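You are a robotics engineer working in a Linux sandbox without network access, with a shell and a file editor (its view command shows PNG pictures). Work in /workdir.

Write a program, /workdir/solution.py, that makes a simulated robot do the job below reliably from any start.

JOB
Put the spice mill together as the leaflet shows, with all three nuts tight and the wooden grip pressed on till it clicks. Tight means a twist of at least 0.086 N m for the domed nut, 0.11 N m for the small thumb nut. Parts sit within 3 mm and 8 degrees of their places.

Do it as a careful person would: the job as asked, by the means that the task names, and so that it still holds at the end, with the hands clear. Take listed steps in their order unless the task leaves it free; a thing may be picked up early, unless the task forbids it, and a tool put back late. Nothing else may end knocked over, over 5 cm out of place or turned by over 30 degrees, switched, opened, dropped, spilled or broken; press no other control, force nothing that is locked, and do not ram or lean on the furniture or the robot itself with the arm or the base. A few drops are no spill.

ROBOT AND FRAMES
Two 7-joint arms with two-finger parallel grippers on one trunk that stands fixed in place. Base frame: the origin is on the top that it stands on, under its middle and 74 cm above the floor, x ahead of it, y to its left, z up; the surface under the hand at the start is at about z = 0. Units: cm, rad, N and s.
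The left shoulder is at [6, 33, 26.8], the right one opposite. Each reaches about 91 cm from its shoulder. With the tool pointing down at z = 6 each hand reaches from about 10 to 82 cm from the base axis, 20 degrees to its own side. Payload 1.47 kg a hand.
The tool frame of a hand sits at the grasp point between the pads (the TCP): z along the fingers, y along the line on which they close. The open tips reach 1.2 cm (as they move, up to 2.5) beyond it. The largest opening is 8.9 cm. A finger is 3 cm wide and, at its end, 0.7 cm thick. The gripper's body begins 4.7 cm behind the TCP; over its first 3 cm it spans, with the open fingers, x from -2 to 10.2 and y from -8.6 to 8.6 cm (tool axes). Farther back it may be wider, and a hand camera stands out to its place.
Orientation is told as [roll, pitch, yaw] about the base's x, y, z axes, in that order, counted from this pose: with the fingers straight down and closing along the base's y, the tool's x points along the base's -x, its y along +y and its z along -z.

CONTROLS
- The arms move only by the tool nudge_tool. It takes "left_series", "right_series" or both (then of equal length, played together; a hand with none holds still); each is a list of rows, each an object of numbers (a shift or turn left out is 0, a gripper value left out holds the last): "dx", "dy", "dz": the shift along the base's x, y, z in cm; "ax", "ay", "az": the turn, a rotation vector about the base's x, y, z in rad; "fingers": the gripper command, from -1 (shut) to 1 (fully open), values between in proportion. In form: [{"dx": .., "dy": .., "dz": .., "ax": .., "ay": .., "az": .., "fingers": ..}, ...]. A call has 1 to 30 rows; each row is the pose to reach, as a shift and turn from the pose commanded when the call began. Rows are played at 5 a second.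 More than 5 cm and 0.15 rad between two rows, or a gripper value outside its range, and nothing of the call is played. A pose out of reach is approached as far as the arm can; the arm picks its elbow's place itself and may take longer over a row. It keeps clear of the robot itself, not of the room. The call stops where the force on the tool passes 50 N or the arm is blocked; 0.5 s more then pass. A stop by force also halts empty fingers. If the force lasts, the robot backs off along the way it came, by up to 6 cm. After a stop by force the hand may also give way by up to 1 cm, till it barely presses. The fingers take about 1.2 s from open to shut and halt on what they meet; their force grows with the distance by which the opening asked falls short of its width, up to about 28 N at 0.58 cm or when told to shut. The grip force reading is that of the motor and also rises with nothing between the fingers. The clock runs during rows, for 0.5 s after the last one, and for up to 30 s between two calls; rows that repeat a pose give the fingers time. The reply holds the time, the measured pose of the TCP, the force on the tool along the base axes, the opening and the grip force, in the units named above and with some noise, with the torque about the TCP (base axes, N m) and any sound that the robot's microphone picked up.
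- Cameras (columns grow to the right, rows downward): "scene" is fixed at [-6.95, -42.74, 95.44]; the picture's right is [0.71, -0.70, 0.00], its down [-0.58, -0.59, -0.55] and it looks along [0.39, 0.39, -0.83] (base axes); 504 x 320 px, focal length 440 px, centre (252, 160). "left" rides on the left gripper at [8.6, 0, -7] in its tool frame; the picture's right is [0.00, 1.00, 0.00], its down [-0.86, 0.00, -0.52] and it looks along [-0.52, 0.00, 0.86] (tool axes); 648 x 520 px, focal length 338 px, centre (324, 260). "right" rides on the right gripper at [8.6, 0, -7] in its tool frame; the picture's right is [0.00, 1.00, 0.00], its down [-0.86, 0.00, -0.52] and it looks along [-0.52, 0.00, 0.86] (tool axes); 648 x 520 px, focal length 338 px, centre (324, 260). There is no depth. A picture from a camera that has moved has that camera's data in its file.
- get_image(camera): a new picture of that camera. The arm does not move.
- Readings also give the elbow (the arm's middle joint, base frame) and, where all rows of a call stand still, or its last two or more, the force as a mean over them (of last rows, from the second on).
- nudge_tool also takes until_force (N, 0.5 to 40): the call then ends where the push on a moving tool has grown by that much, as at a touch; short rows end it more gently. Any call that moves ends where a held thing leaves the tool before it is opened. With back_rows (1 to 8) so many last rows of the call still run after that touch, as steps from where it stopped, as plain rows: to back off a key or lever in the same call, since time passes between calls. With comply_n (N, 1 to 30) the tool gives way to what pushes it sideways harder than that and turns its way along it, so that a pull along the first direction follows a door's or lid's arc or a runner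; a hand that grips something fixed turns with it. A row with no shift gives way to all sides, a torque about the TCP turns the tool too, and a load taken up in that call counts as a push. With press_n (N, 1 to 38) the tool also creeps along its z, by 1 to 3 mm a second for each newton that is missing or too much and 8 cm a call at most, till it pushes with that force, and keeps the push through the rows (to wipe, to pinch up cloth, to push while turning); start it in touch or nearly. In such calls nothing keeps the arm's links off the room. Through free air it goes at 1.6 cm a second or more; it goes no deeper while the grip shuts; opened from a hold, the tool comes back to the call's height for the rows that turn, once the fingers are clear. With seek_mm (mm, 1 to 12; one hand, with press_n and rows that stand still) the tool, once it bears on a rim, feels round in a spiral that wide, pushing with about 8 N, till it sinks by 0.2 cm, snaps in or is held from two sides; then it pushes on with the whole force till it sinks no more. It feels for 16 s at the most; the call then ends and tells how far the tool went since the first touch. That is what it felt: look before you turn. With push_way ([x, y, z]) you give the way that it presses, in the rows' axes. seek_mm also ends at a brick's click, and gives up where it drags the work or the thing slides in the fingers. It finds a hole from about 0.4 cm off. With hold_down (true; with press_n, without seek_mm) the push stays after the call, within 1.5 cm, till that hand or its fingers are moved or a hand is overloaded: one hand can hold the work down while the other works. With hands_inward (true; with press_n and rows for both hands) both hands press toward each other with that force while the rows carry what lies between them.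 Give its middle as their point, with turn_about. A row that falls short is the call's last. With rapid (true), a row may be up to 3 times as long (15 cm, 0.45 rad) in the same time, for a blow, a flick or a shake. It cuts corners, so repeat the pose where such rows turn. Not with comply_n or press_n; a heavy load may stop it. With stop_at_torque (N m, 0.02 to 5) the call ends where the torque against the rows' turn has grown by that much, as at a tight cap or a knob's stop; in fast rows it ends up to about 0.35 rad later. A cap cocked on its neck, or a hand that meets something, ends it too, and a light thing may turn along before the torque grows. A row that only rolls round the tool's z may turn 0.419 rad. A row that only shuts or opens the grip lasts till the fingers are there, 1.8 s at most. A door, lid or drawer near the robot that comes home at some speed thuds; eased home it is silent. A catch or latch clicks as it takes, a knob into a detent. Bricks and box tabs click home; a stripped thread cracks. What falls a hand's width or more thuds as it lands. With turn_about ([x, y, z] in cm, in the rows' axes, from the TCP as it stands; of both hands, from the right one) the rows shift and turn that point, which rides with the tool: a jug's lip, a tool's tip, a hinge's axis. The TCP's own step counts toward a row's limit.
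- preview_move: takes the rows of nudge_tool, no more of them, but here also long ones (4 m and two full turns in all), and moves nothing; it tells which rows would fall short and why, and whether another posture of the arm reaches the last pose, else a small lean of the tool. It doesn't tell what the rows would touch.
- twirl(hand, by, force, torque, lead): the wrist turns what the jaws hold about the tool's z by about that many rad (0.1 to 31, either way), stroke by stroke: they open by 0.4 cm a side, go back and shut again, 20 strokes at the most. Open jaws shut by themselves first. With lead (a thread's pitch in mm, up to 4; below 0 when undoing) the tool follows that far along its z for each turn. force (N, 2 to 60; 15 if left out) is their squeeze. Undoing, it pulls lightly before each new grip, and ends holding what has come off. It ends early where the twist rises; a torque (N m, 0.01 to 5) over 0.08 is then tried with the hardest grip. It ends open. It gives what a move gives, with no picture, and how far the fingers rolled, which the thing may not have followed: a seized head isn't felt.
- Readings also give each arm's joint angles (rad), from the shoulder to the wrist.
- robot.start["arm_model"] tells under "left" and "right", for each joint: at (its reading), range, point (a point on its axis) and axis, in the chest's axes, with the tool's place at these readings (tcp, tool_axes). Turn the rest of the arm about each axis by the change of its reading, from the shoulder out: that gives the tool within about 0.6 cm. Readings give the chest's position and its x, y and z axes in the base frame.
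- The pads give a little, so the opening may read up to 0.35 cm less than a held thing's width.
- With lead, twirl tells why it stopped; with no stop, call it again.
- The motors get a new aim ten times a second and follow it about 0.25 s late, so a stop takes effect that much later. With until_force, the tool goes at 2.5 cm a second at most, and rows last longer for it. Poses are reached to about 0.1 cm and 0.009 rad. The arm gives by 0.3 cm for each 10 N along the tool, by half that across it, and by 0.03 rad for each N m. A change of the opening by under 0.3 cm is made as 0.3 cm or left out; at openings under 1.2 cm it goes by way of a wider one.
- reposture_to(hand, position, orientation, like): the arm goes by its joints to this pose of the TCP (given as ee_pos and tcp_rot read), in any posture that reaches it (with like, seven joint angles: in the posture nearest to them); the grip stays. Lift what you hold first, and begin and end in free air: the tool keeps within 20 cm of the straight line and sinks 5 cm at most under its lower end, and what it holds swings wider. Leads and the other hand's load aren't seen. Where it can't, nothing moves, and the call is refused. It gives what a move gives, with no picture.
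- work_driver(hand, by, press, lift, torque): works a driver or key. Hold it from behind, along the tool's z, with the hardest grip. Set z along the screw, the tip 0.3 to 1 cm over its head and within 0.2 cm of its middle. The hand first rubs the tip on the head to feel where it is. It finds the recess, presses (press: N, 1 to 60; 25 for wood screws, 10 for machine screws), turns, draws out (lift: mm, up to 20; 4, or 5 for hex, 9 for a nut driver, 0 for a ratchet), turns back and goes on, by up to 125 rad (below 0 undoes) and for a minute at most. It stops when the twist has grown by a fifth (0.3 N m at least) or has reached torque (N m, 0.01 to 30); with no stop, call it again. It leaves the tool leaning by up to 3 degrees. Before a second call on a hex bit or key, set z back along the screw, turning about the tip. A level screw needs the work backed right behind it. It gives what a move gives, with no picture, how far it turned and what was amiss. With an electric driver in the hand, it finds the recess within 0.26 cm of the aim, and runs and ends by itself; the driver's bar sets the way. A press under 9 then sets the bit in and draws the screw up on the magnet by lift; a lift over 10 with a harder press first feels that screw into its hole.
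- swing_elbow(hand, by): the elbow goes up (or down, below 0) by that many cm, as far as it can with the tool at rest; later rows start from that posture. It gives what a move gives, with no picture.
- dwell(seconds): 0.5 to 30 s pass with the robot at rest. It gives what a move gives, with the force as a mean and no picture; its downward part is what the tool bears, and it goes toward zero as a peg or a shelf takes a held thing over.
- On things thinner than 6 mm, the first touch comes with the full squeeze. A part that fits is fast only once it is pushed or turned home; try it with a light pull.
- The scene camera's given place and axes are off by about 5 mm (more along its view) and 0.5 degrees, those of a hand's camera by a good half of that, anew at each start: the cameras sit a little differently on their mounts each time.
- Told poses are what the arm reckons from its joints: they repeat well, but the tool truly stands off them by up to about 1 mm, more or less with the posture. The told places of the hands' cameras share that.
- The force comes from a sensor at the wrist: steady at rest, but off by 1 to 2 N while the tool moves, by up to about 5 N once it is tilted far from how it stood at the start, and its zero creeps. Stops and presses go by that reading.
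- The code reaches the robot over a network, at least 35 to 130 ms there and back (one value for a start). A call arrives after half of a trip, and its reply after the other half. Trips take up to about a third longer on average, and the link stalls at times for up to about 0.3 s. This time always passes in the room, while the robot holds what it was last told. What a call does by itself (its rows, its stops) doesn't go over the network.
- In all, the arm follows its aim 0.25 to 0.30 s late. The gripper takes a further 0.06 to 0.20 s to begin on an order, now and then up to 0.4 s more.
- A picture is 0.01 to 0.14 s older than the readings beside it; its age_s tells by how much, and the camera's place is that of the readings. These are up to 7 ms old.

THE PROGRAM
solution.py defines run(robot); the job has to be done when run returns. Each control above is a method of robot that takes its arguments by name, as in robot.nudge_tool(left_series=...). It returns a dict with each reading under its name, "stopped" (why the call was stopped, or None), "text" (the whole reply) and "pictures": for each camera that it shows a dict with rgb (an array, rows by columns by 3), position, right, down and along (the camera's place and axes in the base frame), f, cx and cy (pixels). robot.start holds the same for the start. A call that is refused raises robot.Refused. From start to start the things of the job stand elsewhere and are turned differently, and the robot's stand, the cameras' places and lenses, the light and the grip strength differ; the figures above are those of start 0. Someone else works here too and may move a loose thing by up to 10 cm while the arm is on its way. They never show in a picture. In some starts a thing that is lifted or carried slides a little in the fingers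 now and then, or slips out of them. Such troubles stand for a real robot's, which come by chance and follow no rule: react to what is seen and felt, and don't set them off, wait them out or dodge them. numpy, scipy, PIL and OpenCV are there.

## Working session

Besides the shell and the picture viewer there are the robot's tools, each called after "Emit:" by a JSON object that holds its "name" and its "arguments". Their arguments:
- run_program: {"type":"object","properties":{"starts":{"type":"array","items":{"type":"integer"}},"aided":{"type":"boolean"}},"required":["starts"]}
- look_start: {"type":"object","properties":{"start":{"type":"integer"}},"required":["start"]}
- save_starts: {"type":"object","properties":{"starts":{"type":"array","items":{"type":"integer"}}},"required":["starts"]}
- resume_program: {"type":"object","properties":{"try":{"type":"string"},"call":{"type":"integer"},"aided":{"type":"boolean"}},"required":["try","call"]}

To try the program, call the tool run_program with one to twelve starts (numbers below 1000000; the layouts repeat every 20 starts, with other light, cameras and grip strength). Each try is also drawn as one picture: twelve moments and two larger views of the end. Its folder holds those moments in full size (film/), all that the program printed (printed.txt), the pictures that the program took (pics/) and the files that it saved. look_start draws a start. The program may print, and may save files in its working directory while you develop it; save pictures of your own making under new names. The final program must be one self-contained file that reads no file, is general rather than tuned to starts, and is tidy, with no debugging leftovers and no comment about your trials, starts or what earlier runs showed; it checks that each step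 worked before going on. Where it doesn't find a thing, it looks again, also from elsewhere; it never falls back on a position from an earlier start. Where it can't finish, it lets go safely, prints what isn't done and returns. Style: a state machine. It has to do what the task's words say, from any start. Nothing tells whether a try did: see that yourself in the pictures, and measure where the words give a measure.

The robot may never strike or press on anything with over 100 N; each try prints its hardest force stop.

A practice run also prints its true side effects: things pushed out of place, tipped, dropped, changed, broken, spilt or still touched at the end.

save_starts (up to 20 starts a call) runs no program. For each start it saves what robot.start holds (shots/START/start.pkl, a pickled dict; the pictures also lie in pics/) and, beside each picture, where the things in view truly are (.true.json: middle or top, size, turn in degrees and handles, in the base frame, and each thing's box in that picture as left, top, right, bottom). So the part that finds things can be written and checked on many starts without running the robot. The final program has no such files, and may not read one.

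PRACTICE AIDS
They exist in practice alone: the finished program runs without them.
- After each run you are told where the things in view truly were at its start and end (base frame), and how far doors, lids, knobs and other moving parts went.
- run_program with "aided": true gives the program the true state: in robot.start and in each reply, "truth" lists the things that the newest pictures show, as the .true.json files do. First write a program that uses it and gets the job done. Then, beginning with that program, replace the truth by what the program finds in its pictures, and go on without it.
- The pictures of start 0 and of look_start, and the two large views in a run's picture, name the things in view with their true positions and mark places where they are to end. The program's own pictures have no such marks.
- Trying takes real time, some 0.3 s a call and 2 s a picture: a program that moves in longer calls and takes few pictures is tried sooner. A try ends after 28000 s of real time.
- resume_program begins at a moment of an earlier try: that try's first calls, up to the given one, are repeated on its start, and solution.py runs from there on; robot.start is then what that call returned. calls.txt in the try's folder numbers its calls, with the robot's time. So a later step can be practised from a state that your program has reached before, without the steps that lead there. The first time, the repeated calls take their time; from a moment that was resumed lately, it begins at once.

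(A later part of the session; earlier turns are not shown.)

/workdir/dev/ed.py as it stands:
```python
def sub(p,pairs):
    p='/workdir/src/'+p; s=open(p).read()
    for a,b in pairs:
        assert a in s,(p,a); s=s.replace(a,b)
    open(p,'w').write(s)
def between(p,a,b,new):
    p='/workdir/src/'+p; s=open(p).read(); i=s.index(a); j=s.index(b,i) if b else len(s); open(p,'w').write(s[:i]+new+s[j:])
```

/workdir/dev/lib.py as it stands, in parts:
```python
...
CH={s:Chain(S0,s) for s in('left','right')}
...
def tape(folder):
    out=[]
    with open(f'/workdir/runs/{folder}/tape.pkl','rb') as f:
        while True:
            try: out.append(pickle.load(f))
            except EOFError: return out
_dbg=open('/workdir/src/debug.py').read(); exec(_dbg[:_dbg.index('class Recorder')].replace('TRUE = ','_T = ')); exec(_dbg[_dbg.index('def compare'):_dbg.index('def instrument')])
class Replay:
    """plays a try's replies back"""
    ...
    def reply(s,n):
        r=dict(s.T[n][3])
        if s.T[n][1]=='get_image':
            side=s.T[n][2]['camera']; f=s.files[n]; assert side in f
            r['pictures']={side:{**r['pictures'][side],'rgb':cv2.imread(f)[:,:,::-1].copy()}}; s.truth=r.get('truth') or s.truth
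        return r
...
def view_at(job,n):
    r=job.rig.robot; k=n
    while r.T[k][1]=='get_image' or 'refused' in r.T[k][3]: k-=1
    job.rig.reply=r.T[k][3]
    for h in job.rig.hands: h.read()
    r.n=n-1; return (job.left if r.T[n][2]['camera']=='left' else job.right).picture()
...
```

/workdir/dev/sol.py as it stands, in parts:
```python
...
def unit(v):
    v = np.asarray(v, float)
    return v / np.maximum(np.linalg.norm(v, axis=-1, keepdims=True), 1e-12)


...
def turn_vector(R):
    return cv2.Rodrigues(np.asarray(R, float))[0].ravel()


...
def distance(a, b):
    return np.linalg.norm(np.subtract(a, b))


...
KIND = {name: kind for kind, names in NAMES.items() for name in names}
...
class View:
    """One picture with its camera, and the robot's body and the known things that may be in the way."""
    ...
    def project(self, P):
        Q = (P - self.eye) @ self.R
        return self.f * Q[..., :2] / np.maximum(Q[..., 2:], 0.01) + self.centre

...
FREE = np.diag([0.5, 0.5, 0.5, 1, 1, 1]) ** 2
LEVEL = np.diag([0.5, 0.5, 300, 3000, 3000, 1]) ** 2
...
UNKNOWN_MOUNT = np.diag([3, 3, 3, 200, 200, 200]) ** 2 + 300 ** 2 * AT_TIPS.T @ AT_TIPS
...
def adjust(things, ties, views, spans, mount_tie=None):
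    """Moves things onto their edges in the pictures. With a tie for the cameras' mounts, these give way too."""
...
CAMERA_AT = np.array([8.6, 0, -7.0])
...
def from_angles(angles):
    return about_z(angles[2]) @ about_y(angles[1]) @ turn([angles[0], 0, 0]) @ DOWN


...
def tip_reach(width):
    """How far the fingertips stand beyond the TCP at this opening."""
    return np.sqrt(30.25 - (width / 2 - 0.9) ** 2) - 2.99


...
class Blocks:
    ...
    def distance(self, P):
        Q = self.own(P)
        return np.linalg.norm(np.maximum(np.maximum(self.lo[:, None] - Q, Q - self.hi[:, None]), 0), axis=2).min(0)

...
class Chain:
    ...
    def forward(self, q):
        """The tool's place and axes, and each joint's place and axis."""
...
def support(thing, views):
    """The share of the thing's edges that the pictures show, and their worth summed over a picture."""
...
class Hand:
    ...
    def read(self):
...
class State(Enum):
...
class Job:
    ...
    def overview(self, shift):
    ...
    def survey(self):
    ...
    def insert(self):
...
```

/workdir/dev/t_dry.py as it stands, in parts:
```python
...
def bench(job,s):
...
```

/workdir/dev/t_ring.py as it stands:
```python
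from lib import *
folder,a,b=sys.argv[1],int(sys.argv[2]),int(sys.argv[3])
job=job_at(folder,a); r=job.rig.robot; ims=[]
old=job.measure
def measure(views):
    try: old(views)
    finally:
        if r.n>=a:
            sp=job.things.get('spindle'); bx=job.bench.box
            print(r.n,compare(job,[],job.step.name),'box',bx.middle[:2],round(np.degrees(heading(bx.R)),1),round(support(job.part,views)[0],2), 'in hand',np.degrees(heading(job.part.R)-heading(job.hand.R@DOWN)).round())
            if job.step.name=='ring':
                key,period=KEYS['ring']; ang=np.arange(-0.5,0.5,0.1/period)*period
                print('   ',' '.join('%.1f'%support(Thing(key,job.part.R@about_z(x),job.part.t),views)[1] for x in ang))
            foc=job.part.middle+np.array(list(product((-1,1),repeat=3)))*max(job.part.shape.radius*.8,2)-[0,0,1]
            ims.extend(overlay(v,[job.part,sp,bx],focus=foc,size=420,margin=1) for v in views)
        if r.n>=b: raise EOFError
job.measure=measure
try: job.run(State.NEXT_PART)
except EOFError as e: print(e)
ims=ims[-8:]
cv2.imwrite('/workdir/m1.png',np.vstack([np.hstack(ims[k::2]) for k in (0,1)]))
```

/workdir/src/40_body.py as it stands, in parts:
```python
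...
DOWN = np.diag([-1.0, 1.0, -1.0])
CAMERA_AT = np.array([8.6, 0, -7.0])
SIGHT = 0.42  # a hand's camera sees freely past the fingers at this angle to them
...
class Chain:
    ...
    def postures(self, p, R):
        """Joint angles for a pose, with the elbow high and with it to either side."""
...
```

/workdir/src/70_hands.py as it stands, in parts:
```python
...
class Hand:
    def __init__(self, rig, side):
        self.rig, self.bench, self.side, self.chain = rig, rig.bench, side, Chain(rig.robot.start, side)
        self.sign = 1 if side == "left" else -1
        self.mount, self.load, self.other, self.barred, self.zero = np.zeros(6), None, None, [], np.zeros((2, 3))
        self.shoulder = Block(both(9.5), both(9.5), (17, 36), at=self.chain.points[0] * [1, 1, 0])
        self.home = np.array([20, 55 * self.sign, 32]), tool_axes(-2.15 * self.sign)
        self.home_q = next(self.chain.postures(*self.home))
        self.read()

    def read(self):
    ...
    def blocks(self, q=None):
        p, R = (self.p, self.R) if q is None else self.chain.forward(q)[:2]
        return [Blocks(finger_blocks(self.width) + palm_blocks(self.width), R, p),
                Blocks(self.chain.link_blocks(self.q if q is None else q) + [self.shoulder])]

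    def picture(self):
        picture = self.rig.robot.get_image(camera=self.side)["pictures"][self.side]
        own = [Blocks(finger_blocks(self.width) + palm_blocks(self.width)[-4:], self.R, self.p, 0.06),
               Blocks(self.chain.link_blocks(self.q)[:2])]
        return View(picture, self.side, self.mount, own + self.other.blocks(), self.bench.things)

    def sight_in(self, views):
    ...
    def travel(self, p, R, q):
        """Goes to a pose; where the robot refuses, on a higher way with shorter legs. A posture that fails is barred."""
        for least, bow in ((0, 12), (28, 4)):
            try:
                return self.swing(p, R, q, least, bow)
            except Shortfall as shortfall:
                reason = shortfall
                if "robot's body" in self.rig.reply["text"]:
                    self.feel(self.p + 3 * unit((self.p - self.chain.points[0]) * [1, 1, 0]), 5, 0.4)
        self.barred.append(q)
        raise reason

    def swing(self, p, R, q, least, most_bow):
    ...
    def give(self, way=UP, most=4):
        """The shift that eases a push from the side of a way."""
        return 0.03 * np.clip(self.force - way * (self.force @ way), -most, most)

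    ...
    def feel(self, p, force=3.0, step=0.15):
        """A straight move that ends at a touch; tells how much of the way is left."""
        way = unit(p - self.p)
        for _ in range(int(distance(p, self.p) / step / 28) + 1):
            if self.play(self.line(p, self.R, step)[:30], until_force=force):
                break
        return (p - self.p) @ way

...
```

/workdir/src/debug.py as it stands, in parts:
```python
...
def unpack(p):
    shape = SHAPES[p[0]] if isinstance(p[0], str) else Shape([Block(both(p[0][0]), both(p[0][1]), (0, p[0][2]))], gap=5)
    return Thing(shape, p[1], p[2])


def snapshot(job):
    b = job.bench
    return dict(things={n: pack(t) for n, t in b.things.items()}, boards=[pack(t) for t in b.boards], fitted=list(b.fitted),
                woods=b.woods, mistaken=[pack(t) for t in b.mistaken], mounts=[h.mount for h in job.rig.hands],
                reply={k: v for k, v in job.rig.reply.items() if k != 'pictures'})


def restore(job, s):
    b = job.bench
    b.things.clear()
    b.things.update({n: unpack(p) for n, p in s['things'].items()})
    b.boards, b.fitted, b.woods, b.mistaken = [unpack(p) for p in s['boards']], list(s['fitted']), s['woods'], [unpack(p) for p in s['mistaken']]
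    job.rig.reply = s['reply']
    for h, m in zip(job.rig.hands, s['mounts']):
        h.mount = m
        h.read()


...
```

View /workdir/m1.png

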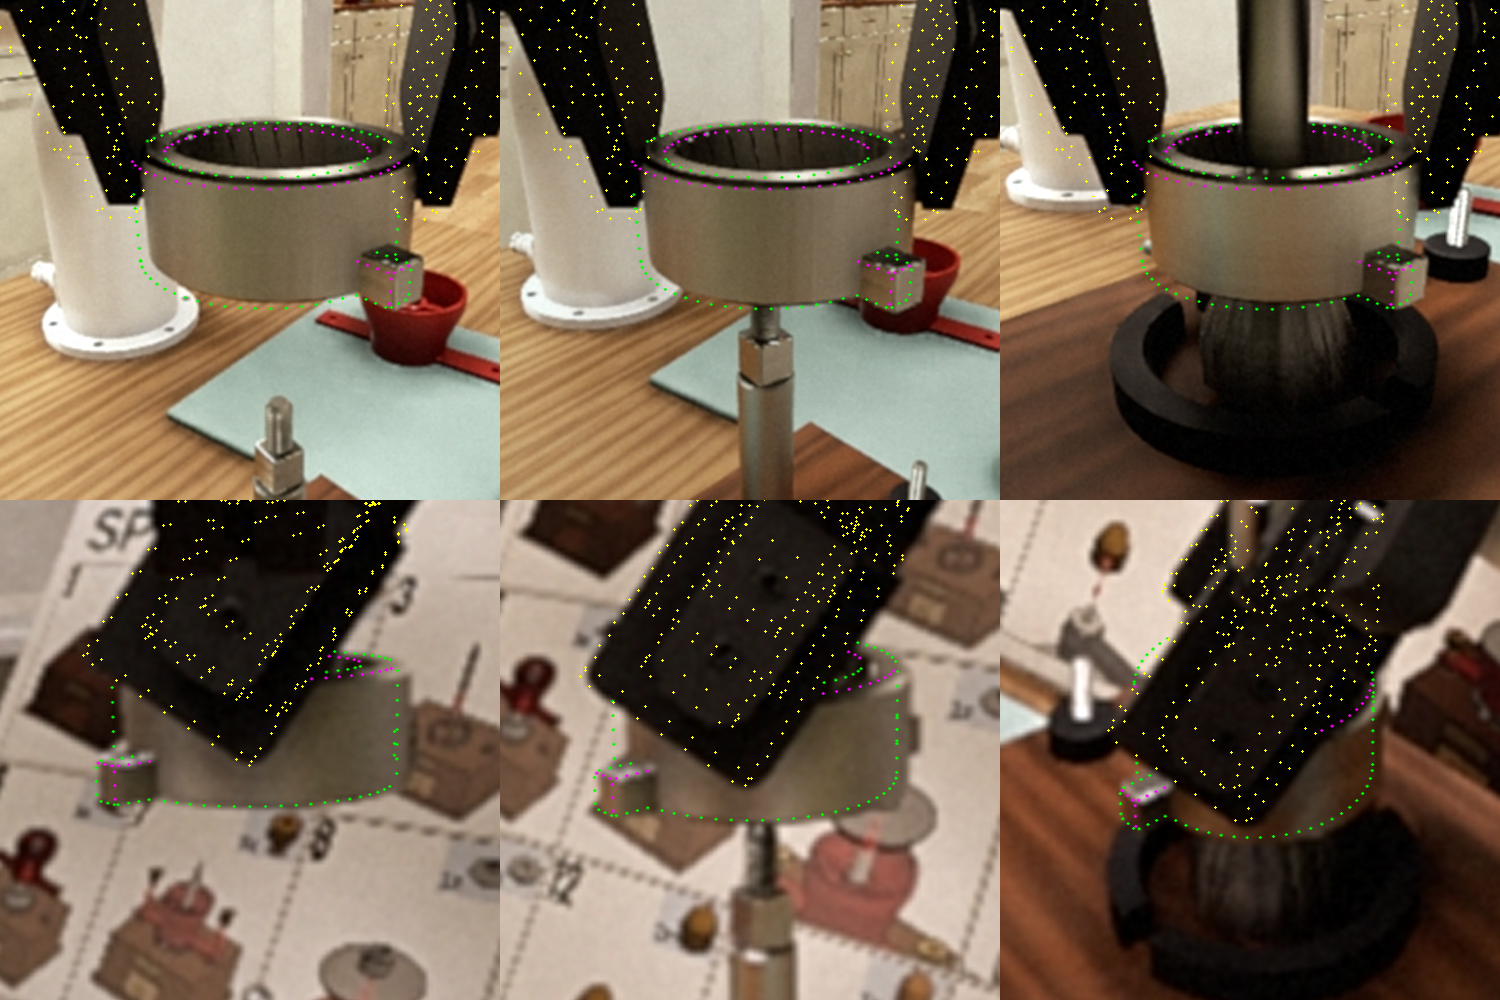

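```bash
cd /workdir/dev; export OMP_NUM_THREADS=1 OPENBLAS_NUM_THREADS=1; cat > t_tips2.py <<'EOF'
from lib import *
folder,side=sys.argv[1:3]; last=int(sys.argv[3])
r=Replay(folder,0); r.start=r.T[0][3]; job=Job(r); ims=[]
h=job.left if side=='left' else job.right
for n in sorted(r.T):
    if n>last: break
    if r.T[n][1]=='get_image' and r.T[n][2]['camera']==side:
        v=view_at(job,n)
        P=h.p+h.R@[1.29,0,tip_reach(h.width)]; told=v.project(P)
        half=int((h.width/2+1.2)*v.f/12)
        # lateral symmetry of the dark fingers, a band below the tips
        u0,v0=told.astype(int)
        band=v.tone[v0+22:v0+34].mean((0,2)); best=[]
        for c in np.arange(-20,20.1,0.25):
            s=np.arange(h.width/2*v.f/12*0.9,half*1.15,0.5); x=np.arange(len(band))
            a,b=np.interp(told[0]+c+s,x,band),np.interp(told[0]+c-s,x,band)
            a,b=np.clip(a,0,7),np.clip(b,0,7)
            best.append((np.abs(a-b).mean()/(a.std()+b.std()+.05),c))
        e,c=min(best)
        print(n,'w %.2f'%h.width,'shift %.2f'%(c*12/v.f),'err %.2f'%e,'tool y.z %.2f'%h.R[2,1],'eye in tool',(v.told[0]-h.p)@h.R, np.round(v.told[1].T@h.R,3)[0])
EOF
timeout 500 python t_tips2.py 034_start141 left 230 | cut -c1-200
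```

```text
4 w 0.58 shift 0.28 err 0.07 tool y.z -0.00 eye in tool [ 8.53  0.01 -7.07] [-0.  1. -0.]
6 w 0.58 shift 0.15 err 0.08 tool y.z -0.01 eye in tool [ 8.68 -0.2  -6.98] [ 0.    1.   -0.01]
8 w 0.58 shift 0.19 err 0.10 tool y.z -0.00 eye in tool [ 8.67 -0.1  -7.04] [-0.  1. -0.]
10 w 0.58 shift 0.14 err 0.05 tool y.z -0.00 eye in tool [ 8.58 -0.13 -7.08] [-0.  1. -0.]
12 w 0.58 shift 0.19 err 0.09 tool y.z 0.00 eye in tool [ 8.75 -0.04 -7.05] [-0.  1.  0.]
14 w 0.58 shift 0.37 err 0.12 tool y.z -0.00 eye in tool [ 8.72  0.12 -7.03] [-0.  1.  0.]
32 w 0.58 shift 0.20 err 0.06 tool y.z -0.00 eye in tool [ 8.67 -0.07 -7.06] [-0.  1. -0.]
34 w 0.58 shift 0.13 err 0.17 tool y.z -0.00 eye in tool [ 8.52 -0.13 -7.03] [ 0.  1. -0.]
37 w 7.34 shift 0.20 err 0.03 tool y.z -0.00 eye in tool [ 8.73 -0.05 -7.11] [-0.  1.  0.]
48 w 5.62 shift 0.28 err 0.30 tool y.z -0.00 eye in tool [ 8.71 -0.07 -7.06] [-0.  1. -0.]
52 w 5.62 shift 0.29 err 0.31 tool y.z 0.00 eye in tool [ 8.67 -0.06 -7.06] [-0.  1. -0.]
63 w 5.62 shift -0.13 err 0.69 tool y.z -0.01 eye in tool [ 8.68 -0.07 -7.07] [-0.  1. -0.]
74 w 0.00 shift 0.20 err 0.01 tool y.z 0.00 eye in tool [ 8.71 -0.07 -7.08] [-0.  1.  0.]
80 w 0.40 shift 0.20 err 0.08 tool y.z 0.00 eye in tool [ 8.52 -0.03 -7.05] [-0.  1. -0.]
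82 w 0.40 shift -0.04 err 0.16 tool y.z 0.00 eye in tool [ 8.67 -0.09 -7.08] [-0.  1. -0.]
85 w 2.88 shift 0.21 err 0.06 tool y.z 0.00 eye in tool [ 8.72 -0.06 -7.07] [-0.  1. -0.]
97 w 1.15 shift 0.36 err 0.09 tool y.z 0.00 eye in tool [ 8.67  0.09 -7.06] [-0.  1. -0.]
105 w 1.15 shift 0.30 err 0.10 tool y.z -0.00 eye in tool [ 8.65  0.08 -7.06] [-0.  1.  0.]
113 w 3.92 shift 0.35 err 0.05 tool y.z 0.00 eye in tool [ 8.68  0.09 -7.06] [-0.  1.  0.]
121 w 0.40 shift 0.33 err 0.29 tool y.z 0.00 eye in tool [ 8.69  0.06 -7.06] [-0.  1.  0.]
125 w 0.40 shift 0.15 err 0.06 tool y.z 0.00 eye in tool [ 8.59 -0.09 -7.08] [-0.  1.  0.]
130 w 4.79 shift 0.32 err 0.07 tool y.z 0.00 eye in tool [ 8.75  0.08 -7.01] [-0.  1.  0.]
141 w 3.10 shift 0.19 err 0.25 tool y.z 0.00 eye in tool [ 8.6  -0.05 -7.09] [-0.  1. -0.]
145 w 3.10 shift 0.22 err 0.23 tool y.z 0.00 eye in tool [ 8.56 -0.06 -7.13] [ 0.  1. -0.]
155 w 5.90 shift 0.18 err 0.13 tool y.z -0.00 eye in tool [ 8.58 -0.06 -7.09] [-0.  1. -0.]
163 w 0.61 shift 0.21 err 0.17 tool y.z -0.00 eye in tool [ 8.52 -0.04 -7.04] [-0.  1. -0.]
165 w 0.61 shift 0.36 err 0.06 tool y.z 0.00 eye in tool [ 8.55  0.13 -7.06] [-0.  1.  0.]
168 w 6.55 shift 0.35 err 0.05 tool y.z -0.00 eye in tool [ 8.56  0.1  -7.01] [-0.  1.  0.]
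179 w 4.75 shift 0.16 err 0.09 tool y.z 0.00 eye in tool [ 8.58 -0.08 -7.06] [-0.  1.  0.]
183 w 4.75 shift 0.16 err 0.09 tool y.z -0.01 eye in tool [ 8.62 -0.08 -7.05] [-0.  1.  0.]
191 w 4.75 shift 0.14 err 0.04 tool y.z 0.00 eye in tool [ 8.59 -0.1  -7.07] [-0.  1.  0.]
194 w 4.75 shift 0.15 err 0.06 tool y.z 0.00 eye in tool [ 8.59 -0.1  -7.06] [-0.  1.  0.]
209 w 4.57 shift 0.16 err 0.18 tool y.z 0.00 eye in tool [ 8.6  -0.09 -7.07] [0. 1. 0.]
212 w 4.57 shift 0.21 err 0.02 tool y.z 0.00 eye in tool [ 8.65 -0.04 -7.1 ] [-0.  1.  0.]
215 w 4.57 shift 0.17 err 0.16 tool y.z -0.00 eye in tool [ 8.59 -0.09 -7.05] [-0.  1. -0.]
```

```bash
cd /workdir/dev; export OMP_NUM_THREADS=1 OPENBLAS_NUM_THREADS=1; python - <<'EOF'
from lib import *
np.set_printoptions(precision=3)
T={e[0]:e for e in tape('034_start141')}
print(T[4][3].keys()); print(T[4][3]['text'][:600]); print(T[4][3]['pictures'])
for n in sorted(T):
    if T[n][1]=='get_image' and T[n][2]['camera']=='left' and n<200:
        r=T[n][3]; k=n
        while T[k][1]=='get_image': k-=1
        pr=T[k][3]; pic=r['pictures']['left']
        C=np.array([pic[x] for x in('right','down','along')]).T
        out=[]
        for s in (pr,r,T[min(m for m in T if m>n and T[m][1]!='get_image')][3]):
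            if 'left_ee_pos' in s:
                R=from_angles(s['left_tcp_rot']); out.append((np.array(pic['position'])-s['left_ee_pos'])@R)
        R=from_angles(pr['left_tcp_rot'])
        N=np.array([[0,1,0],[-.8572,0,-.515],[-.515,0,.8572]]).T
        fk=CH['left'].forward(np.array(pr['left_joint angles']))
        print(n,T[k][1][:5],out[0],'rot',turn_vector(R.T@C@N.T),'fk',(np.array(pic['position'])-fk[0])@fk[1],'base diff',np.array(pic['position'])-pr['left_ee_pos']-R@CAMERA_AT)
EOF
```

```text
dict_keys(['stopped', 'text', 'taken', 'pictures'])
taken
{'left': {'position': array([26.62,  2.32, 34.22]), 'right': array([-0.097,  0.995, -0.003]), 'down': array([0.919, 0.091, 0.383]), 'along': array([ 0.381,  0.035, -0.924]), 'f': 337.6, 'cx': 324.0, 'cy': 260.0, 'age_s': 0.014}}
4 nudge [ 8.534  0.014 -7.074] rot [-0.002 -0.002  0.001] fk [ 8.553  0.051 -7.052] base diff [0.074 0.022 0.063]
6 repos [ 8.678 -0.196 -6.985] rot [-0.006 -0.005 -0.004] fk [ 8.717 -0.202 -7.06 ] base diff [ 0.168 -0.127  0.022]
8 repos [ 8.674 -0.099 -7.045] rot [-0.002 -0.003  0.001] fk [ 8.697 -0.123 -7.016] base diff [ 0.106 -0.006  0.077]
10 repos [ 8.582 -0.133 -7.083] rot [-0.002 -0.002  0.   ] fk [ 8.565 -0.152 -7.048] base diff [0.134 0.025 0.078]
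12 repos [ 8.746 -0.04  -7.046] rot [ 0.    -0.003  0.002] fk [ 8.711  0.005 -7.081] base diff [0.128 0.035 0.087]
14 repos [ 8.721  0.116 -7.027] rot [ 0.    -0.002  0.001] fk [ 8.703  0.116 -7.   ] base diff [0.131 0.058 0.09 ]
32 repos [ 8.673 -0.068 -7.063] rot [-0.001 -0.001  0.001] fk [ 8.699 -0.104 -7.008] base diff [0.087 0.067 0.04 ]
34 repos [ 8.519 -0.135 -7.032] rot [-0.001 -0.002 -0.001] fk [ 8.558 -0.094 -7.019] base diff [0.123 0.079 0.067]
37 nudge [ 8.728 -0.047 -7.106] rot [ 0.    -0.003  0.002] fk [ 8.712 -0.038 -7.074] base diff [0.147 0.046 0.079]
48 repos [ 8.707 -0.075 -7.06 ] rot [-0.001 -0.003  0.001] fk [ 8.682 -0.058 -7.08 ] base diff [0.129 0.052 0.038]
52 nudge [ 8.675 -0.063 -7.055] rot [-0.    -0.001  0.001] fk [ 8.691 -0.07  -7.056] base diff [0.093 0.048 0.039]
63 nudge [ 8.683 -0.069 -7.066] rot [-0.    -0.002  0.001] fk [ 8.744 -0.065 -7.158] base diff [0.104 0.052 0.049]
74 nudge [ 8.715 -0.068 -7.076] rot [ 0.    -0.003  0.001] fk [ 8.749 -0.03  -7.121] base diff [0.125 0.046 0.076]
80 nudge [ 8.522 -0.033 -7.047] rot [-0.001 -0.002  0.001] fk [ 8.512 -0.015 -7.082] base diff [0.078 0.023 0.052]
82 repos [ 8.665 -0.092 -7.081] rot [-0.001 -0.002  0.   ] fk [ 8.648 -0.047 -7.07 ] base diff [0.124 0.016 0.059]
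85 nudge [ 8.723 -0.055 -7.071] rot [-0.001 -0.003  0.   ] fk [ 8.714 -0.046 -7.065] base diff [0.11  0.079 0.07 ]
97 repos [ 8.669  0.089 -7.063] rot [-0.    -0.002  0.001] fk [ 8.677  0.087 -7.033] base diff [0.083 0.076 0.063]
105 nudge [ 8.655  0.076 -7.058] rot [ 0.002 -0.001  0.001] fk [ 8.626  0.09  -7.1  ] base diff [0.082 0.045 0.057]
113 nudge [ 8.682  0.086 -7.057] rot [ 0.001 -0.002  0.001] fk [ 8.696  0.031 -7.017] base diff [0.096 0.069 0.057]
121 nudge [ 8.69   0.061 -7.056] rot [ 0.    -0.003  0.001] fk [ 8.697  0.052 -7.113] base diff [0.104 0.058 0.029]
125 nudge [ 8.593 -0.086 -7.081] rot [ 0.001 -0.003  0.001] fk [ 8.628 -0.095 -7.15 ] base diff [0.083 0.029 0.079]
130 nudge [ 8.752  0.076 -7.013] rot [ 0.    -0.002  0.002] fk [ 8.727  0.051 -6.99 ] base diff [0.125 0.065 0.095]
141 repos [ 8.601 -0.053 -7.094] rot [-0.001 -0.002  0.001] fk [ 8.585 -0.043 -7.135] base diff [0.074 0.006 0.079]
145 nudge [ 8.562 -0.057 -7.132] rot [-0.001 -0.002 -0.   ] fk [ 8.553 -0.053 -7.115] base diff [0.112 0.043 0.089]
155 nudge [ 8.584 -0.059 -7.092] rot [-0.001 -0.002  0.001] fk [ 8.597 -0.057 -7.105] base diff [0.087 0.011 0.068]
163 nudge [ 8.523 -0.036 -7.044] rot [-0.001 -0.002  0.002] fk [ 8.544 -0.04  -7.025] base diff [0.068 0.046 0.05 ]
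165 repos [ 8.549  0.13  -7.056] rot [ 0.001 -0.002  0.001] fk [ 8.51   0.151 -7.075] base diff [0.109 0.078 0.069]
168 nudge [ 8.557  0.099 -7.005] rot [ 0.001 -0.002  0.002] fk [ 8.585  0.049 -7.023] base diff [0.091 0.051 0.028]
179 repos [ 8.58  -0.079 -7.064] rot [ 0.001 -0.003  0.   ] fk [ 8.593 -0.026 -7.085] base diff [0.075 0.03  0.064]
183 nudge [ 8.619 -0.075 -7.054] rot [ 0.    -0.002  0.001] fk [ 8.629 -0.001 -7.015] base diff [0.088 0.004 0.035]
191 nudge [ 8.589 -0.1   -7.069] rot [ 0.    -0.003  0.   ] fk [ 8.589 -0.142 -7.048] base diff [0.099 0.032 0.063]
194 nudge [ 8.592 -0.1   -7.059] rot [ 0.    -0.002  0.001] fk [ 8.575 -0.12  -7.1  ] base diff [0.1   0.029 0.053]
```

```bash
cd /workdir/dev; export OMP_NUM_THREADS=1 OPENBLAS_NUM_THREADS=1; cat > t_off.py <<'EOF'
from lib import *
np.set_printoptions(precision=3,suppress=True)
import os
for folder in sys.argv[1:]:
    T={e[0]:e for e in tape(folder)}
    for side in('left','right'):
        D=[];Pp=[];Rs=[];Wc=[]
        for n in sorted(T):
            if T[n][1]=='get_image' and T[n][2]['camera']==side:
                k=n
                while T[k][1]=='get_image' or 'refused' in T[k][3]: k-=1
                pr=T[k][3]; pic=T[n][3]['pictures'][side]
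                C=np.array([pic[x] for x in('right','down','along')]).T; R=from_angles(pr[side+'_tcp_rot'])
                D.append(np.array(pic['position'])-pr[side+'_ee_pos']); Rs.append(R); Pp.append(pr[side+'_ee_pos']); Wc.append(C)
        D,Rs,Pp,Wc=map(np.array,(D,Rs,Pp,Wc))
        A=np.concatenate([Rs,np.tile(np.eye(3),(len(D),1,1))],2).reshape(-1,6)
        x=np.linalg.lstsq(A,D.ravel(),rcond=None)[0]; res=(D.ravel()-A@x).reshape(-1,3)
        N=np.array([[0,1,0],[-.8572,0,-.515],[-.515,0,.8572]]).T
        W=np.array([turn_vector(C@N.T@R.T) for C,R in zip(Wc,Rs)]); y=np.linalg.lstsq(A,W.ravel(),rcond=None)[0]; rr=(W.ravel()-A@y).reshape(-1,3)
        print(folder[-3:],side[0],len(D),'tool',x[:3],'base',x[3:],'res',np.median(np.abs(res),0),'max %.2f'%np.abs(res).max(),'| rot mrad tool',(1e3*y[:3]).round(1),'base',(1e3*y[3:]).round(1),'res',(1e3*np.median(np.abs(rr),0)).round(1))
EOF
python t_off.py $(cd ../runs; ls -d 034_* | head -8) 033_start121 033_start123 | cut -c1-230
```

```text
140 l 87 tool [ 8.624  0.003 -6.996] base [ 0.083 -0.084  0.08 ] res [0.015 0.012 0.015] max 0.07 | rot mrad tool [-0.1 -2.5  0.2] base [ 0.6 -0.4 -0.5] res [0.4 0.4 0.6]
140 r 107 tool [ 8.627  0.002 -6.996] base [ 0.016  0.028 -0.046] res [0.012 0.017 0.012] max 0.11 | rot mrad tool [ 0.  -2.5  0.1] base [ 0.9 -0.2 -0.3] res [0.6 0.4 0.6]
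141 l 35 tool [ 8.624 -0.004 -6.967] base [0.1   0.038 0.093] res [0.012 0.013 0.011] max 0.13 | rot mrad tool [-0.4 -2.3 -0.6] base [ 0.3  0.6 -1.5] res [0.6 0.5 0.3]
141 r 23 tool [ 8.625  0.002 -6.994] base [-0.019  0.03  -0.037] res [0.005 0.007 0.008] max 0.04 | rot mrad tool [ 0.4 -2.5  0.8] base [0.3 0.5 0.3] res [0.2 0.5 0.7]
142 l 94 tool [ 8.627 -0.002 -6.991] base [-0.001  0.077  0.052] res [0.015 0.013 0.013] max 0.10 | rot mrad tool [ 0.2 -2.5  0.4] base [0.6 0.2 1.1] res [0.4 0.4 0.8]
142 r 94 tool [ 8.628  0.003 -7.008] base [-0.015 -0.008 -0.042] res [0.013 0.014 0.014] max 0.08 | rot mrad tool [-0.1 -2.6 -0.1] base [0.6 0.3 0.6] res [0.5 0.5 0.4]
143 l 77 tool [ 8.624  0.004 -6.994] base [ 0.09  -0.017  0.06 ] res [0.013 0.011 0.008] max 0.10 | rot mrad tool [-0.1 -2.4 -0.1] base [ 0.6 -1.1 -0.5] res [0.4 0.4 0.6]
143 r 84 tool [ 8.623  0.005 -7.002] base [-0.008  0.023 -0.038] res [0.009 0.012 0.015] max 0.10 | rot mrad tool [ 0.1 -2.6 -0.3] base [ 0.7 -1.2 -0.7] res [0.3 0.5 0.6]
144 l 72 tool [ 8.621  0.001 -7.   ] base [ 0.117 -0.022  0.07 ] res [0.012 0.011 0.014] max 0.05 | rot mrad tool [ 0.1 -2.4  0.4] base [ 0.5 -1.7 -0.3] res [0.3 0.5 0.5]
144 r 88 tool [ 8.622  0.003 -6.997] base [-0.003  0.029 -0.045] res [0.012 0.011 0.011] max 0.07 | rot mrad tool [ 0.2 -2.4  0.1] base [ 0.6 -1.6 -0.4] res [0.4 0.5 0.6]
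145 l 77 tool [ 8.624 -0.005 -6.989] base [-0.099  0.033  0.08 ] res [0.011 0.016 0.01 ] max 0.06 | rot mrad tool [-0.  -2.5  0.3] base [0.8 1.2 0.1] res [0.4 0.5 0.5]
145 r 95 tool [ 8.628 -0.004 -6.997] base [ 0.001 -0.029 -0.046] res [0.012 0.012 0.013] max 0.07 | rot mrad tool [-0.  -2.6  0.2] base [ 0.9  1.1 -0.1] res [0.6 0.5 0.5]
146 l 118 tool [ 8.627 -0.001 -6.99 ] base [0.101 0.006 0.077] res [0.01  0.011 0.01 ] max 0.07 | rot mrad tool [-0.1 -2.4 -0.1] base [-1.  -0.5 -0.2] res [0.4 0.5 0.6]
146 r 111 tool [ 8.628 -0.    -6.984] base [-0.007  0.024 -0.03 ] res [0.013 0.015 0.011] max 0.07 | rot mrad tool [ 0.1 -2.4  0.2] base [-0.8 -0.7  0.2] res [0.4 0.5 0.6]
147 l 70 tool [ 8.632  0.002 -6.989] base [0.09  0.064 0.082] res [0.012 0.013 0.009] max 0.05 | rot mrad tool [ 0.1 -2.5 -0. ] base [-0.8  1.1  0.7] res [0.4 0.5 0.5]
147 r 94 tool [ 8.624  0.    -6.99 ] base [-0.019  0.017 -0.037] res [0.012 0.01  0.011] max 0.05 | rot mrad tool [ 0.  -2.4  0. ] base [-0.6  1.2  0.8] res [0.5 0.5 0.6]
121 l 116 tool [ 8.625 -0.002 -6.995] base [-0.058  0.079  0.065] res [0.013 0.012 0.013] max 0.10 | rot mrad tool [-0.1 -2.4  0.2] base [-0.5 -0.   0.2] res [0.6 0.5 0.7]
121 r 154 tool [ 8.624  0.001 -7.   ] base [-0.016 -0.02  -0.043] res [0.012 0.012 0.011] max 0.15 | rot mrad tool [ 0.  -2.4  0.3] base [-0.5 -0.2  0.4] res [0.5 0.5 0.6]
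123 l 79 tool [ 8.629 -0.001 -6.991] base [-0.115 -0.011  0.083] res [0.011 0.012 0.01 ] max 0.05 | rot mrad tool [ 0.  -2.5 -0.3] base [ 1.4 -0.4 -0.3] res [0.3 0.5 0.6]
123 r 85 tool [ 8.626  0.003 -6.988] base [ 0.009 -0.028 -0.035] res [0.009 0.014 0.012] max 0.07 | rot mrad tool [ 0.1 -2.3  0.3] base [ 1.4 -0.7  0.4] res [0.5 0.4 0.5]
```

```bash
cd /workdir/dev; export OMP_NUM_THREADS=1 OPENBLAS_NUM_THREADS=1; cat > t_off2.py <<'EOF'
from lib import *
np.set_printoptions(precision=3,suppress=True)
def offs(T,side):
    D=[]
    for n in sorted(T):
        if T[n][1]=='get_image' and T[n][2]['camera']==side:
            k=n
            while T[k][1]=='get_image' or 'refused' in T[k][3]: k-=1
            pr=T[k][3]; D.append(np.array(T[n][3]['pictures'][side]['position'])-pr[side+'_ee_pos']-from_angles(pr[side+'_tcp_rot'])@[8.625,0,-6.995])
    s=T[0][3]
    return np.median(D,0),np.array(s['pictures'][side]['position'])-s[side+'_ee_pos']-from_angles(s[side+'_tcp_rot'])@[8.625,0,-6.995]
for folder in sys.argv[1:]:
    r=Replay(folder,0); r.start=r.T[0][3]; job=Job(r)
    snap=pickle.load(open(sorted(glob.glob(f'/workdir/runs/{folder}/snap_*.pkl'),key=lambda f:int(f.split('_')[-1][:-4]))[0],'rb'))
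    d={s:offs(r.T,s) for s in('left','right')}
    for h in job.rig.hands:
        def mk(h,old):
            def f(views):
                h.p=h.p+d[h.side][0]; old(views); h.read()
            return f
        h.sight_in=mk(h,h.sight_in)
    try: views=job.overview(0)
    except EOFError as e: print(folder,e); continue
    job.things.update({n:unpack(p) for n,p in snap['things'].items()}); job.bench.boards=[unpack(p) for p in snap['boards']]
    b=job.bench; parts=[job.things[n] for n in KIND if n in job.things and support(job.things[n],views)[0]>0.5]; things=[b.box,*b.boards]+parts; ties=[LEVEL]*3+[FREE]*len(parts)
    things=adjust(things,ties,views,(8,6,4,3,2,1.5,3,2,1.5),UNKNOWN_MOUNT)
    out={}
    for s in d:
        vs=[v for v in views if v.side==s]
        out[s]=adjust(things[:3],ties[:3],vs,(3,2,2,1.5,1.5,1.5)*2,UNKNOWN_MOUNT)
    tr=[t for e in list(r.T.values())[:45] for t in e[3].get('truth') or [] if 'board' in t['name']]
    err=[np.mean([out[s][k].t[:2]-min((t['centre'][:2] for t in tr),key=lambda c:distance(c,out[s][k].t[:2])) for k in (1,2)],0) for s in d] if tr else ''
    print(folder[-3:],'dL',d['left'][0],'start',d['left'][1]-d['left'][0],'dR',d['right'][0],'start',d['right'][1]-d['right'][0],'| dL-dR',(d['left'][0]-d['right'][0])[:2],'box L-R',(out['left'][0].t-out['right'][0].t)[:2],'err',*err,flush=True)
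EOF
(timeout 550 python t_off2.py $(cd ../runs; ls -d 034_*) > /tmp/a.txt 2>&1 &) ; timeout 550 python t_off2.py $(cd ../runs; ls -d 033_*) > /tmp/b.txt 2>&1; sleep 5; cat /tmp/a.txt /tmp/b.txt | cut -c1-260
```

```text
140 dL [ 0.083 -0.085  0.082] start [-0.008  0.015  0.023] dR [ 0.015  0.028 -0.044] start [-0.    -0.008 -0.021] | dL-dR [ 0.068 -0.113] box L-R [ 0.093 -0.257] err
141 dL [0.093 0.045 0.069] start [ 0.002 -0.005  0.026] dR [-0.016  0.028 -0.045] start [-0.019 -0.018 -0.01 ] | dL-dR [0.109 0.017] box L-R [ 0.14  -0.037] err
142 dL [0.002 0.075 0.049] start [-0.013 -0.025  0.034] dR [-0.021 -0.013 -0.031] start [0.02  0.033 0.013] | dL-dR [0.023 0.087] box L-R [-0.009 -0.083] err
143 dL [ 0.089 -0.017  0.059] start [-0.024  0.011 -0.004] dR [-0.009  0.017 -0.03 ] start [ 0.018 -0.015  0.002] | dL-dR [ 0.098 -0.035] box L-R [-0.014 -0.193] err
144 dL [ 0.118 -0.022  0.072] start [-0.037  0.022  0.006] dR [-0.003  0.028 -0.041] start [ 0.032 -0.025 -0.026] | dL-dR [ 0.122 -0.05 ] box L-R [ 0.084 -0.195] err
145 dL [-0.102  0.035  0.074] start [ 0.027 -0.005  0.001] dR [ 0.003 -0.029 -0.047] start [-0.018  0.009  0.012] | dL-dR [-0.104  0.064] box L-R [-0.025 -0.131] err
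146 dL [0.099 0.005 0.07 ] start [-0.024  0.041 -0.005] dR [-0.009  0.026 -0.041] start [-0.036 -0.036 -0.014] | dL-dR [ 0.107 -0.022] box L-R [ 0.167 -0.107] err
147 dL [0.091 0.064 0.075] start [ 0.024 -0.02   0.   ] dR [-0.02   0.016 -0.039] start [ 0.005  0.004 -0.006] | dL-dR [0.112 0.048] box L-R [ 0.126 -0.055] err
148 dL [-0.009 -0.098  0.068] start [ 0.008 -0.013 -0.015] dR [ 0.028  0.007 -0.044] start [0.01  0.012 0.016] | dL-dR [-0.037 -0.104] box L-R [ 0.073 -0.338] err
149 dL [-0.009 -0.089  0.059] start [-0.026 -0.011 -0.004] dR [ 0.025  0.002 -0.031] start [-0.024 -0.029 -0.041] | dL-dR [-0.034 -0.091] box L-R [ 0.027 -0.172] err
150 dL [0.037 0.084 0.062] start [-0.012  0.046  0.003] dR [-0.019  0.004 -0.034] start [-0.026 -0.014 -0.011] | dL-dR [0.056 0.08 ] box L-R [ 0.106 -0.078] err
151 dL [-0.099 -0.027  0.065] start [ 0.014 -0.001  0.02 ] dR [ 0.012 -0.021 -0.041] start [-0.027 -0.019  0.006] | dL-dR [-0.111 -0.005] box L-R [-0.122 -0.298] err
121 dL [-0.06   0.079  0.066] start [ 0.001  0.007 -0.008] dR [-0.014 -0.022 -0.038] start [-0.005 -0.016  0.006] | dL-dR [-0.045  0.102] box L-R [ 0.185 -0.197] err [-0.017 -0.159] [-0.207  0.03 ]
123 dL [-0.116 -0.013  0.08 ] start [0.001 0.027 0.015] dR [ 0.005 -0.029 -0.038] start [ 0.024  0.009 -0.009] | dL-dR [-0.121  0.017] box L-R [-0.164 -0.115] err [-0.147  0.092] [0.1  0.16]
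126 dL [ 0.092 -0.059  0.071] start [-0.017  0.029  0.024] dR [ 0.022  0.018 -0.099] start [-0.087  0.018  0.004] | dL-dR [ 0.071 -0.077] box L-R [ 0.146 -0.256] err [ 0.136 -0.051] [-0.04   0.057]
127 dL [ 0.095 -0.029  0.061] start [-0.01  -0.011 -0.006] dR [ 0.     0.021 -0.033] start [-0.025  0.018 -0.002] | dL-dR [ 0.095 -0.05 ] box L-R [ 0.137 -0.211] err [ 0.127 -0.114] [-0.006  0.05 ]
128 dL [-0.034 -0.059  0.043] start [-0.001 -0.045  0.002] dR [ 0.016 -0.004 -0.027] start [ 0.019 -0.044  0.012] | dL-dR [-0.05  -0.056] box L-R [-0.056 -0.296] err [-0.093 -0.124] [-0.086  0.09 ]
130 dL [0.062 0.096 0.072] start [-0.031 -0.019 -0.014] dR [-0.032  0.008 -0.039] start [ 0.021  0.006 -0.029] | dL-dR [0.094 0.089] box L-R [-0.012 -0.093] err [-0.049  0.117] [-0.019  0.178]
131 dL [-0.055  0.045  0.048] start [ 0.     0.015 -0.013] dR [-0.002 -0.015 -0.037] start [-0.005 -0.     0.007] | dL-dR [-0.053  0.06 ] box L-R [-0.108 -0.051] err [-0.173 -0.057] [-0.06   0.009]
133 dL [0.119 0.019 0.079] start [-0.024 -0.009  0.016] dR [-0.01   0.024 -0.042] start [0.015 0.034 0.007] | dL-dR [ 0.129 -0.006] box L-R [ 0.085 -0.085] err [ 0.167 -0.026] [-0.069  0.099]
134 dL [ 0.097 -0.036  0.07 ] start [-0.002  0.003  0.015] dR [-0.002  0.026 -0.04 ] start [ 0.007 -0.003 -0.015] | dL-dR [ 0.099 -0.062] box L-R [-0.002 -0.189] err [ 0.033 -0.092] [0.081 0.045]
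136 dL [-0.085  0.004  0.059] start [-0.006  0.01  -0.017] dR [ 0.006 -0.023 -0.032] start [ 0.009 -0.014  0.007] | dL-dR [-0.091  0.027] box L-R [-0.016 -0.121] err [-0.14  -0.048] [-0.116  0.066]
137 dL [-0.012  0.092  0.061] start [0.007 0.008 0.004] dR [-0.022 -0.01  -0.031] start [ 0.007  0.014 -0.004] | dL-dR [0.01  0.102] box L-R [-0.031 -0.195] err [-0.021  0.075] [0.075 0.16 ]
138 dL [ 0.042 -0.066  0.054] start [-0.007 -0.028 -0.029] dR [ 0.015  0.016 -0.028] start [-0.     0.014  0.003] | dL-dR [ 0.026 -0.082] box L-R [ 0.129 -0.328] err [ 0.083 -0.065] [0.028 0.054]
```

```bash
cd /workdir; export OMP_NUM_THREADS=1 OPENBLAS_NUM_THREADS=1; diff -rq src old/src034; cat > /tmp/e.py <<'EOF'
import sys; sys.path.insert(0,'dev')
from ed import *
sub('40_body.py', [("CAMERA_AT = np.array([8.6, 0, -7.0])", "CAMERA_AT = np.array([8.62, 0, -7.0])")])
sub('70_hands.py', [
("""        self.home_q = next(self.chain.postures(*self.home))
        self.read()
""", """        self.home_q, self.offsets = next(self.chain.postures(*self.home)), []
        self.read()
        self.camera_place(rig.robot.start["pictures"][side])
"""),
("""    def picture(self):
""", """    def camera_place(self, picture):
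        \"\"\"The camera's told place, less its steady offset from the place that the hand's readings give.\"\"\"
        self.offsets.append(picture["position"] - (self.p + self.R @ CAMERA_AT))
        return picture["position"] - np.median(self.offsets, 0)

    def picture(self):
"""),
("""        return View(picture, self.side, self.mount, own + self.other.blocks(), self.bench.things)
""", """        return View({**picture, "position": self.camera_place(picture)}, self.side, self.mount, own + self.other.blocks(), self.bench.things)
"""),
("""                if "robot's body" in self.rig.reply["text"]:
                    self.feel(self.p + 3 * unit((self.p - self.chain.points[0]) * [1, 1, 0]), 5, 0.4)
        self.barred.append(q)
        raise reason
""", """                self.make_room()
        self.barred.append(q)
        raise reason

    def make_room(self):
        \"\"\"Steps away from the part of the robot that has held the arm up.\"\"\"
        if "robot's body" in self.rig.reply["text"]:
            self.feel(self.p + 3 * unit((self.p - self.chain.points[0]) * [1, 1, 0]), 5, 0.4)
        elif "other arm" in self.rig.reply["text"] and not self.load:
            self.feel(self.p + 5 * unit([0, self.sign, 0] - self.R[:, 2] * [1, 1, 0]), 5, 0.4)
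"""),
])
sub('debug.py', [
("mounts=[h.mount for h in job.rig.hands],", "mounts=[h.mount for h in job.rig.hands], offsets=[list(h.offsets) for h in job.rig.hands],"),
("""        h.mount = m
""", """        h.mount = m
        h.offsets = list(s['offsets'][h.side == 'right']) if 'offsets' in s else [np.zeros(3)] * 999
"""),
])
EOF
python /tmp/e.py; diff -r src old/src034 | grep -c '^[<>]'; cd dev; cat > t_tips3.py <<'EOF'
"""after a replayed survey: lateral place of the fingers against the model, over a whole try"""
from lib import *
for folder in sys.argv[1:]:
    r=Replay(folder,0); r.start=r.T[0][3]; job=Job(r); job.visits[State.SURVEY]=1; job.survey(); first=r.n
    old=pickle.load(open(sorted(glob.glob(f'/workdir/runs/{folder}/snap_*.pkl'),key=lambda f:int(f.split('_')[-1][:-4]))[0],'rb'))['mounts']
    for h,m in zip(job.rig.hands,old):
        S=[]
        for n in sorted(r.T):
            if n>first and r.T[n][1]=='get_image' and r.T[n][2]['camera']==h.side:
                v=view_at(job,n); P=h.p+h.R@[1.29,0,tip_reach(h.width)]; told=v.project(P)
                was=View(r.reply(n)['pictures'][h.side],h.side,m,[],{}).project(P)
                half=int((h.width/2+1.2)*v.f/12); u0,v0=told.astype(int); band=v.tone[v0+22:v0+34].mean((0,2)); best=[]
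                for c in np.arange(-15,15.1,0.25):
                    s=np.arange(h.width/2*v.f/12*0.9,half*1.15,0.5); x=np.arange(len(band))
                    a,b=np.clip(np.interp(told[0]+c+s,x,band),0,7),np.clip(np.interp(told[0]+c-s,x,band),0,7)
                    best.append((np.abs(a-b).mean()/(a.std()+b.std()+.05),c))
                e,c=min(best)
                if e<.1: S.append((c*12/v.f,(c+told[0]-was[0])*12/v.f))
        S=np.array(S); print(folder[-3:],h.side[0],len(S),'new mean %.3f sd %.3f max %.2f | old mean %.3f sd %.3f max %.2f'%tuple(f(S[:,k]) for k in (0,1) for f in (np.mean,np.std,lambda x:np.abs(x).max())),flush=True)
EOF
(timeout 400 python t_tips3.py 034_start141 034_start146 > /tmp/a.txt 2>&1 &); timeout 400 python t_tips3.py 034_start145 034_start151 > /tmp/b.txt 2>&1; sleep 8; cat /tmp/a.txt /tmp/b.txt | tail -12 | cut -c1-200
```

```text
25
141 l 17 new mean -0.033 sd 0.015 max 0.06 | old mean -0.141 sd 0.081 max 0.23
141 r 16 new mean -0.030 sd 0.110 max 0.45 | old mean -0.012 sd 0.108 max 0.43
146 l 82 new mean -0.017 sd 0.029 max 0.15 | old mean -0.136 sd 0.078 max 0.24
146 r 86 new mean 0.000 sd 0.064 max 0.49 | old mean -0.019 sd 0.063 max 0.49
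145 l 46 new mean 0.026 sd 0.050 max 0.32 | old mean 0.122 sd 0.088 max 0.34
145 r 69 new mean -0.030 sd 0.032 max 0.14 | old mean -0.036 sd 0.036 max 0.15
151 l 53 new mean 0.005 sd 0.067 max 0.28 | old mean 0.111 sd 0.105 max 0.32
151 r 77 new mean 0.016 sd 0.034 max 0.18 | old mean 0.032 sd 0.039 max 0.16
```

```bash
cd /workdir/dev; export OMP_NUM_THREADS=1 OPENBLAS_NUM_THREADS=1; timeout 300 python t_ring.py 034_start141 205 216 | cut -c1-200
```

```text
210 ring at [38.47 11.71 10.69] tilt 0 yaw 123 box [38.66 11.44] -9.2 0.24 in hand 2.0
    -0.3 -0.4 -0.3 -0.3 -0.3 -0.4 -0.5 -0.5 -0.3 -0.4 -0.2 -0.4 -0.4 -0.5 -0.4 -0.2 -0.1 -0.5 -0.4 -0.4 -0.4 -0.4 -0.5 -0.3 -0.3 -0.2 -0.3 -0.3 -0.4 -0.4 -0.3 -0.5
213 ring at [38.54 11.34 10.9 ] tilt 0 yaw -143 box [38.71 11.28] -11.4 0.28 in hand -312.0
    -0.1 -0.3 -0.2 -0.2 -0.2 -0.2 -0.3 -0.3 -0.3 -0.3 -0.2 -0.1 -0.1 -0.2 -0.0 0.1 0.1 -0.1 -0.0 -0.2 -0.2 -0.1 -0.1 -0.2 -0.2 -0.2 -0.2 -0.1 -0.2 -0.3 -0.3 -0.2
216 ring at [38.74 11.39 10.78] tilt 0 yaw -154 box [38.85 11.25] -11.6 0.24 in hand -274.0
    -0.3 -0.2 -0.3 -0.4 -0.3 -0.5 -0.5 -0.3 -0.3 -0.3 -0.2 -0.3 -0.2 -0.2 -0.2 -0.2 -0.0 -0.2 -0.3 -0.4 -0.3 -0.4 -0.5 -0.5 -0.5 -0.4 -0.4 -0.2 -0.3 -0.4 -0.4 -0.3
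```

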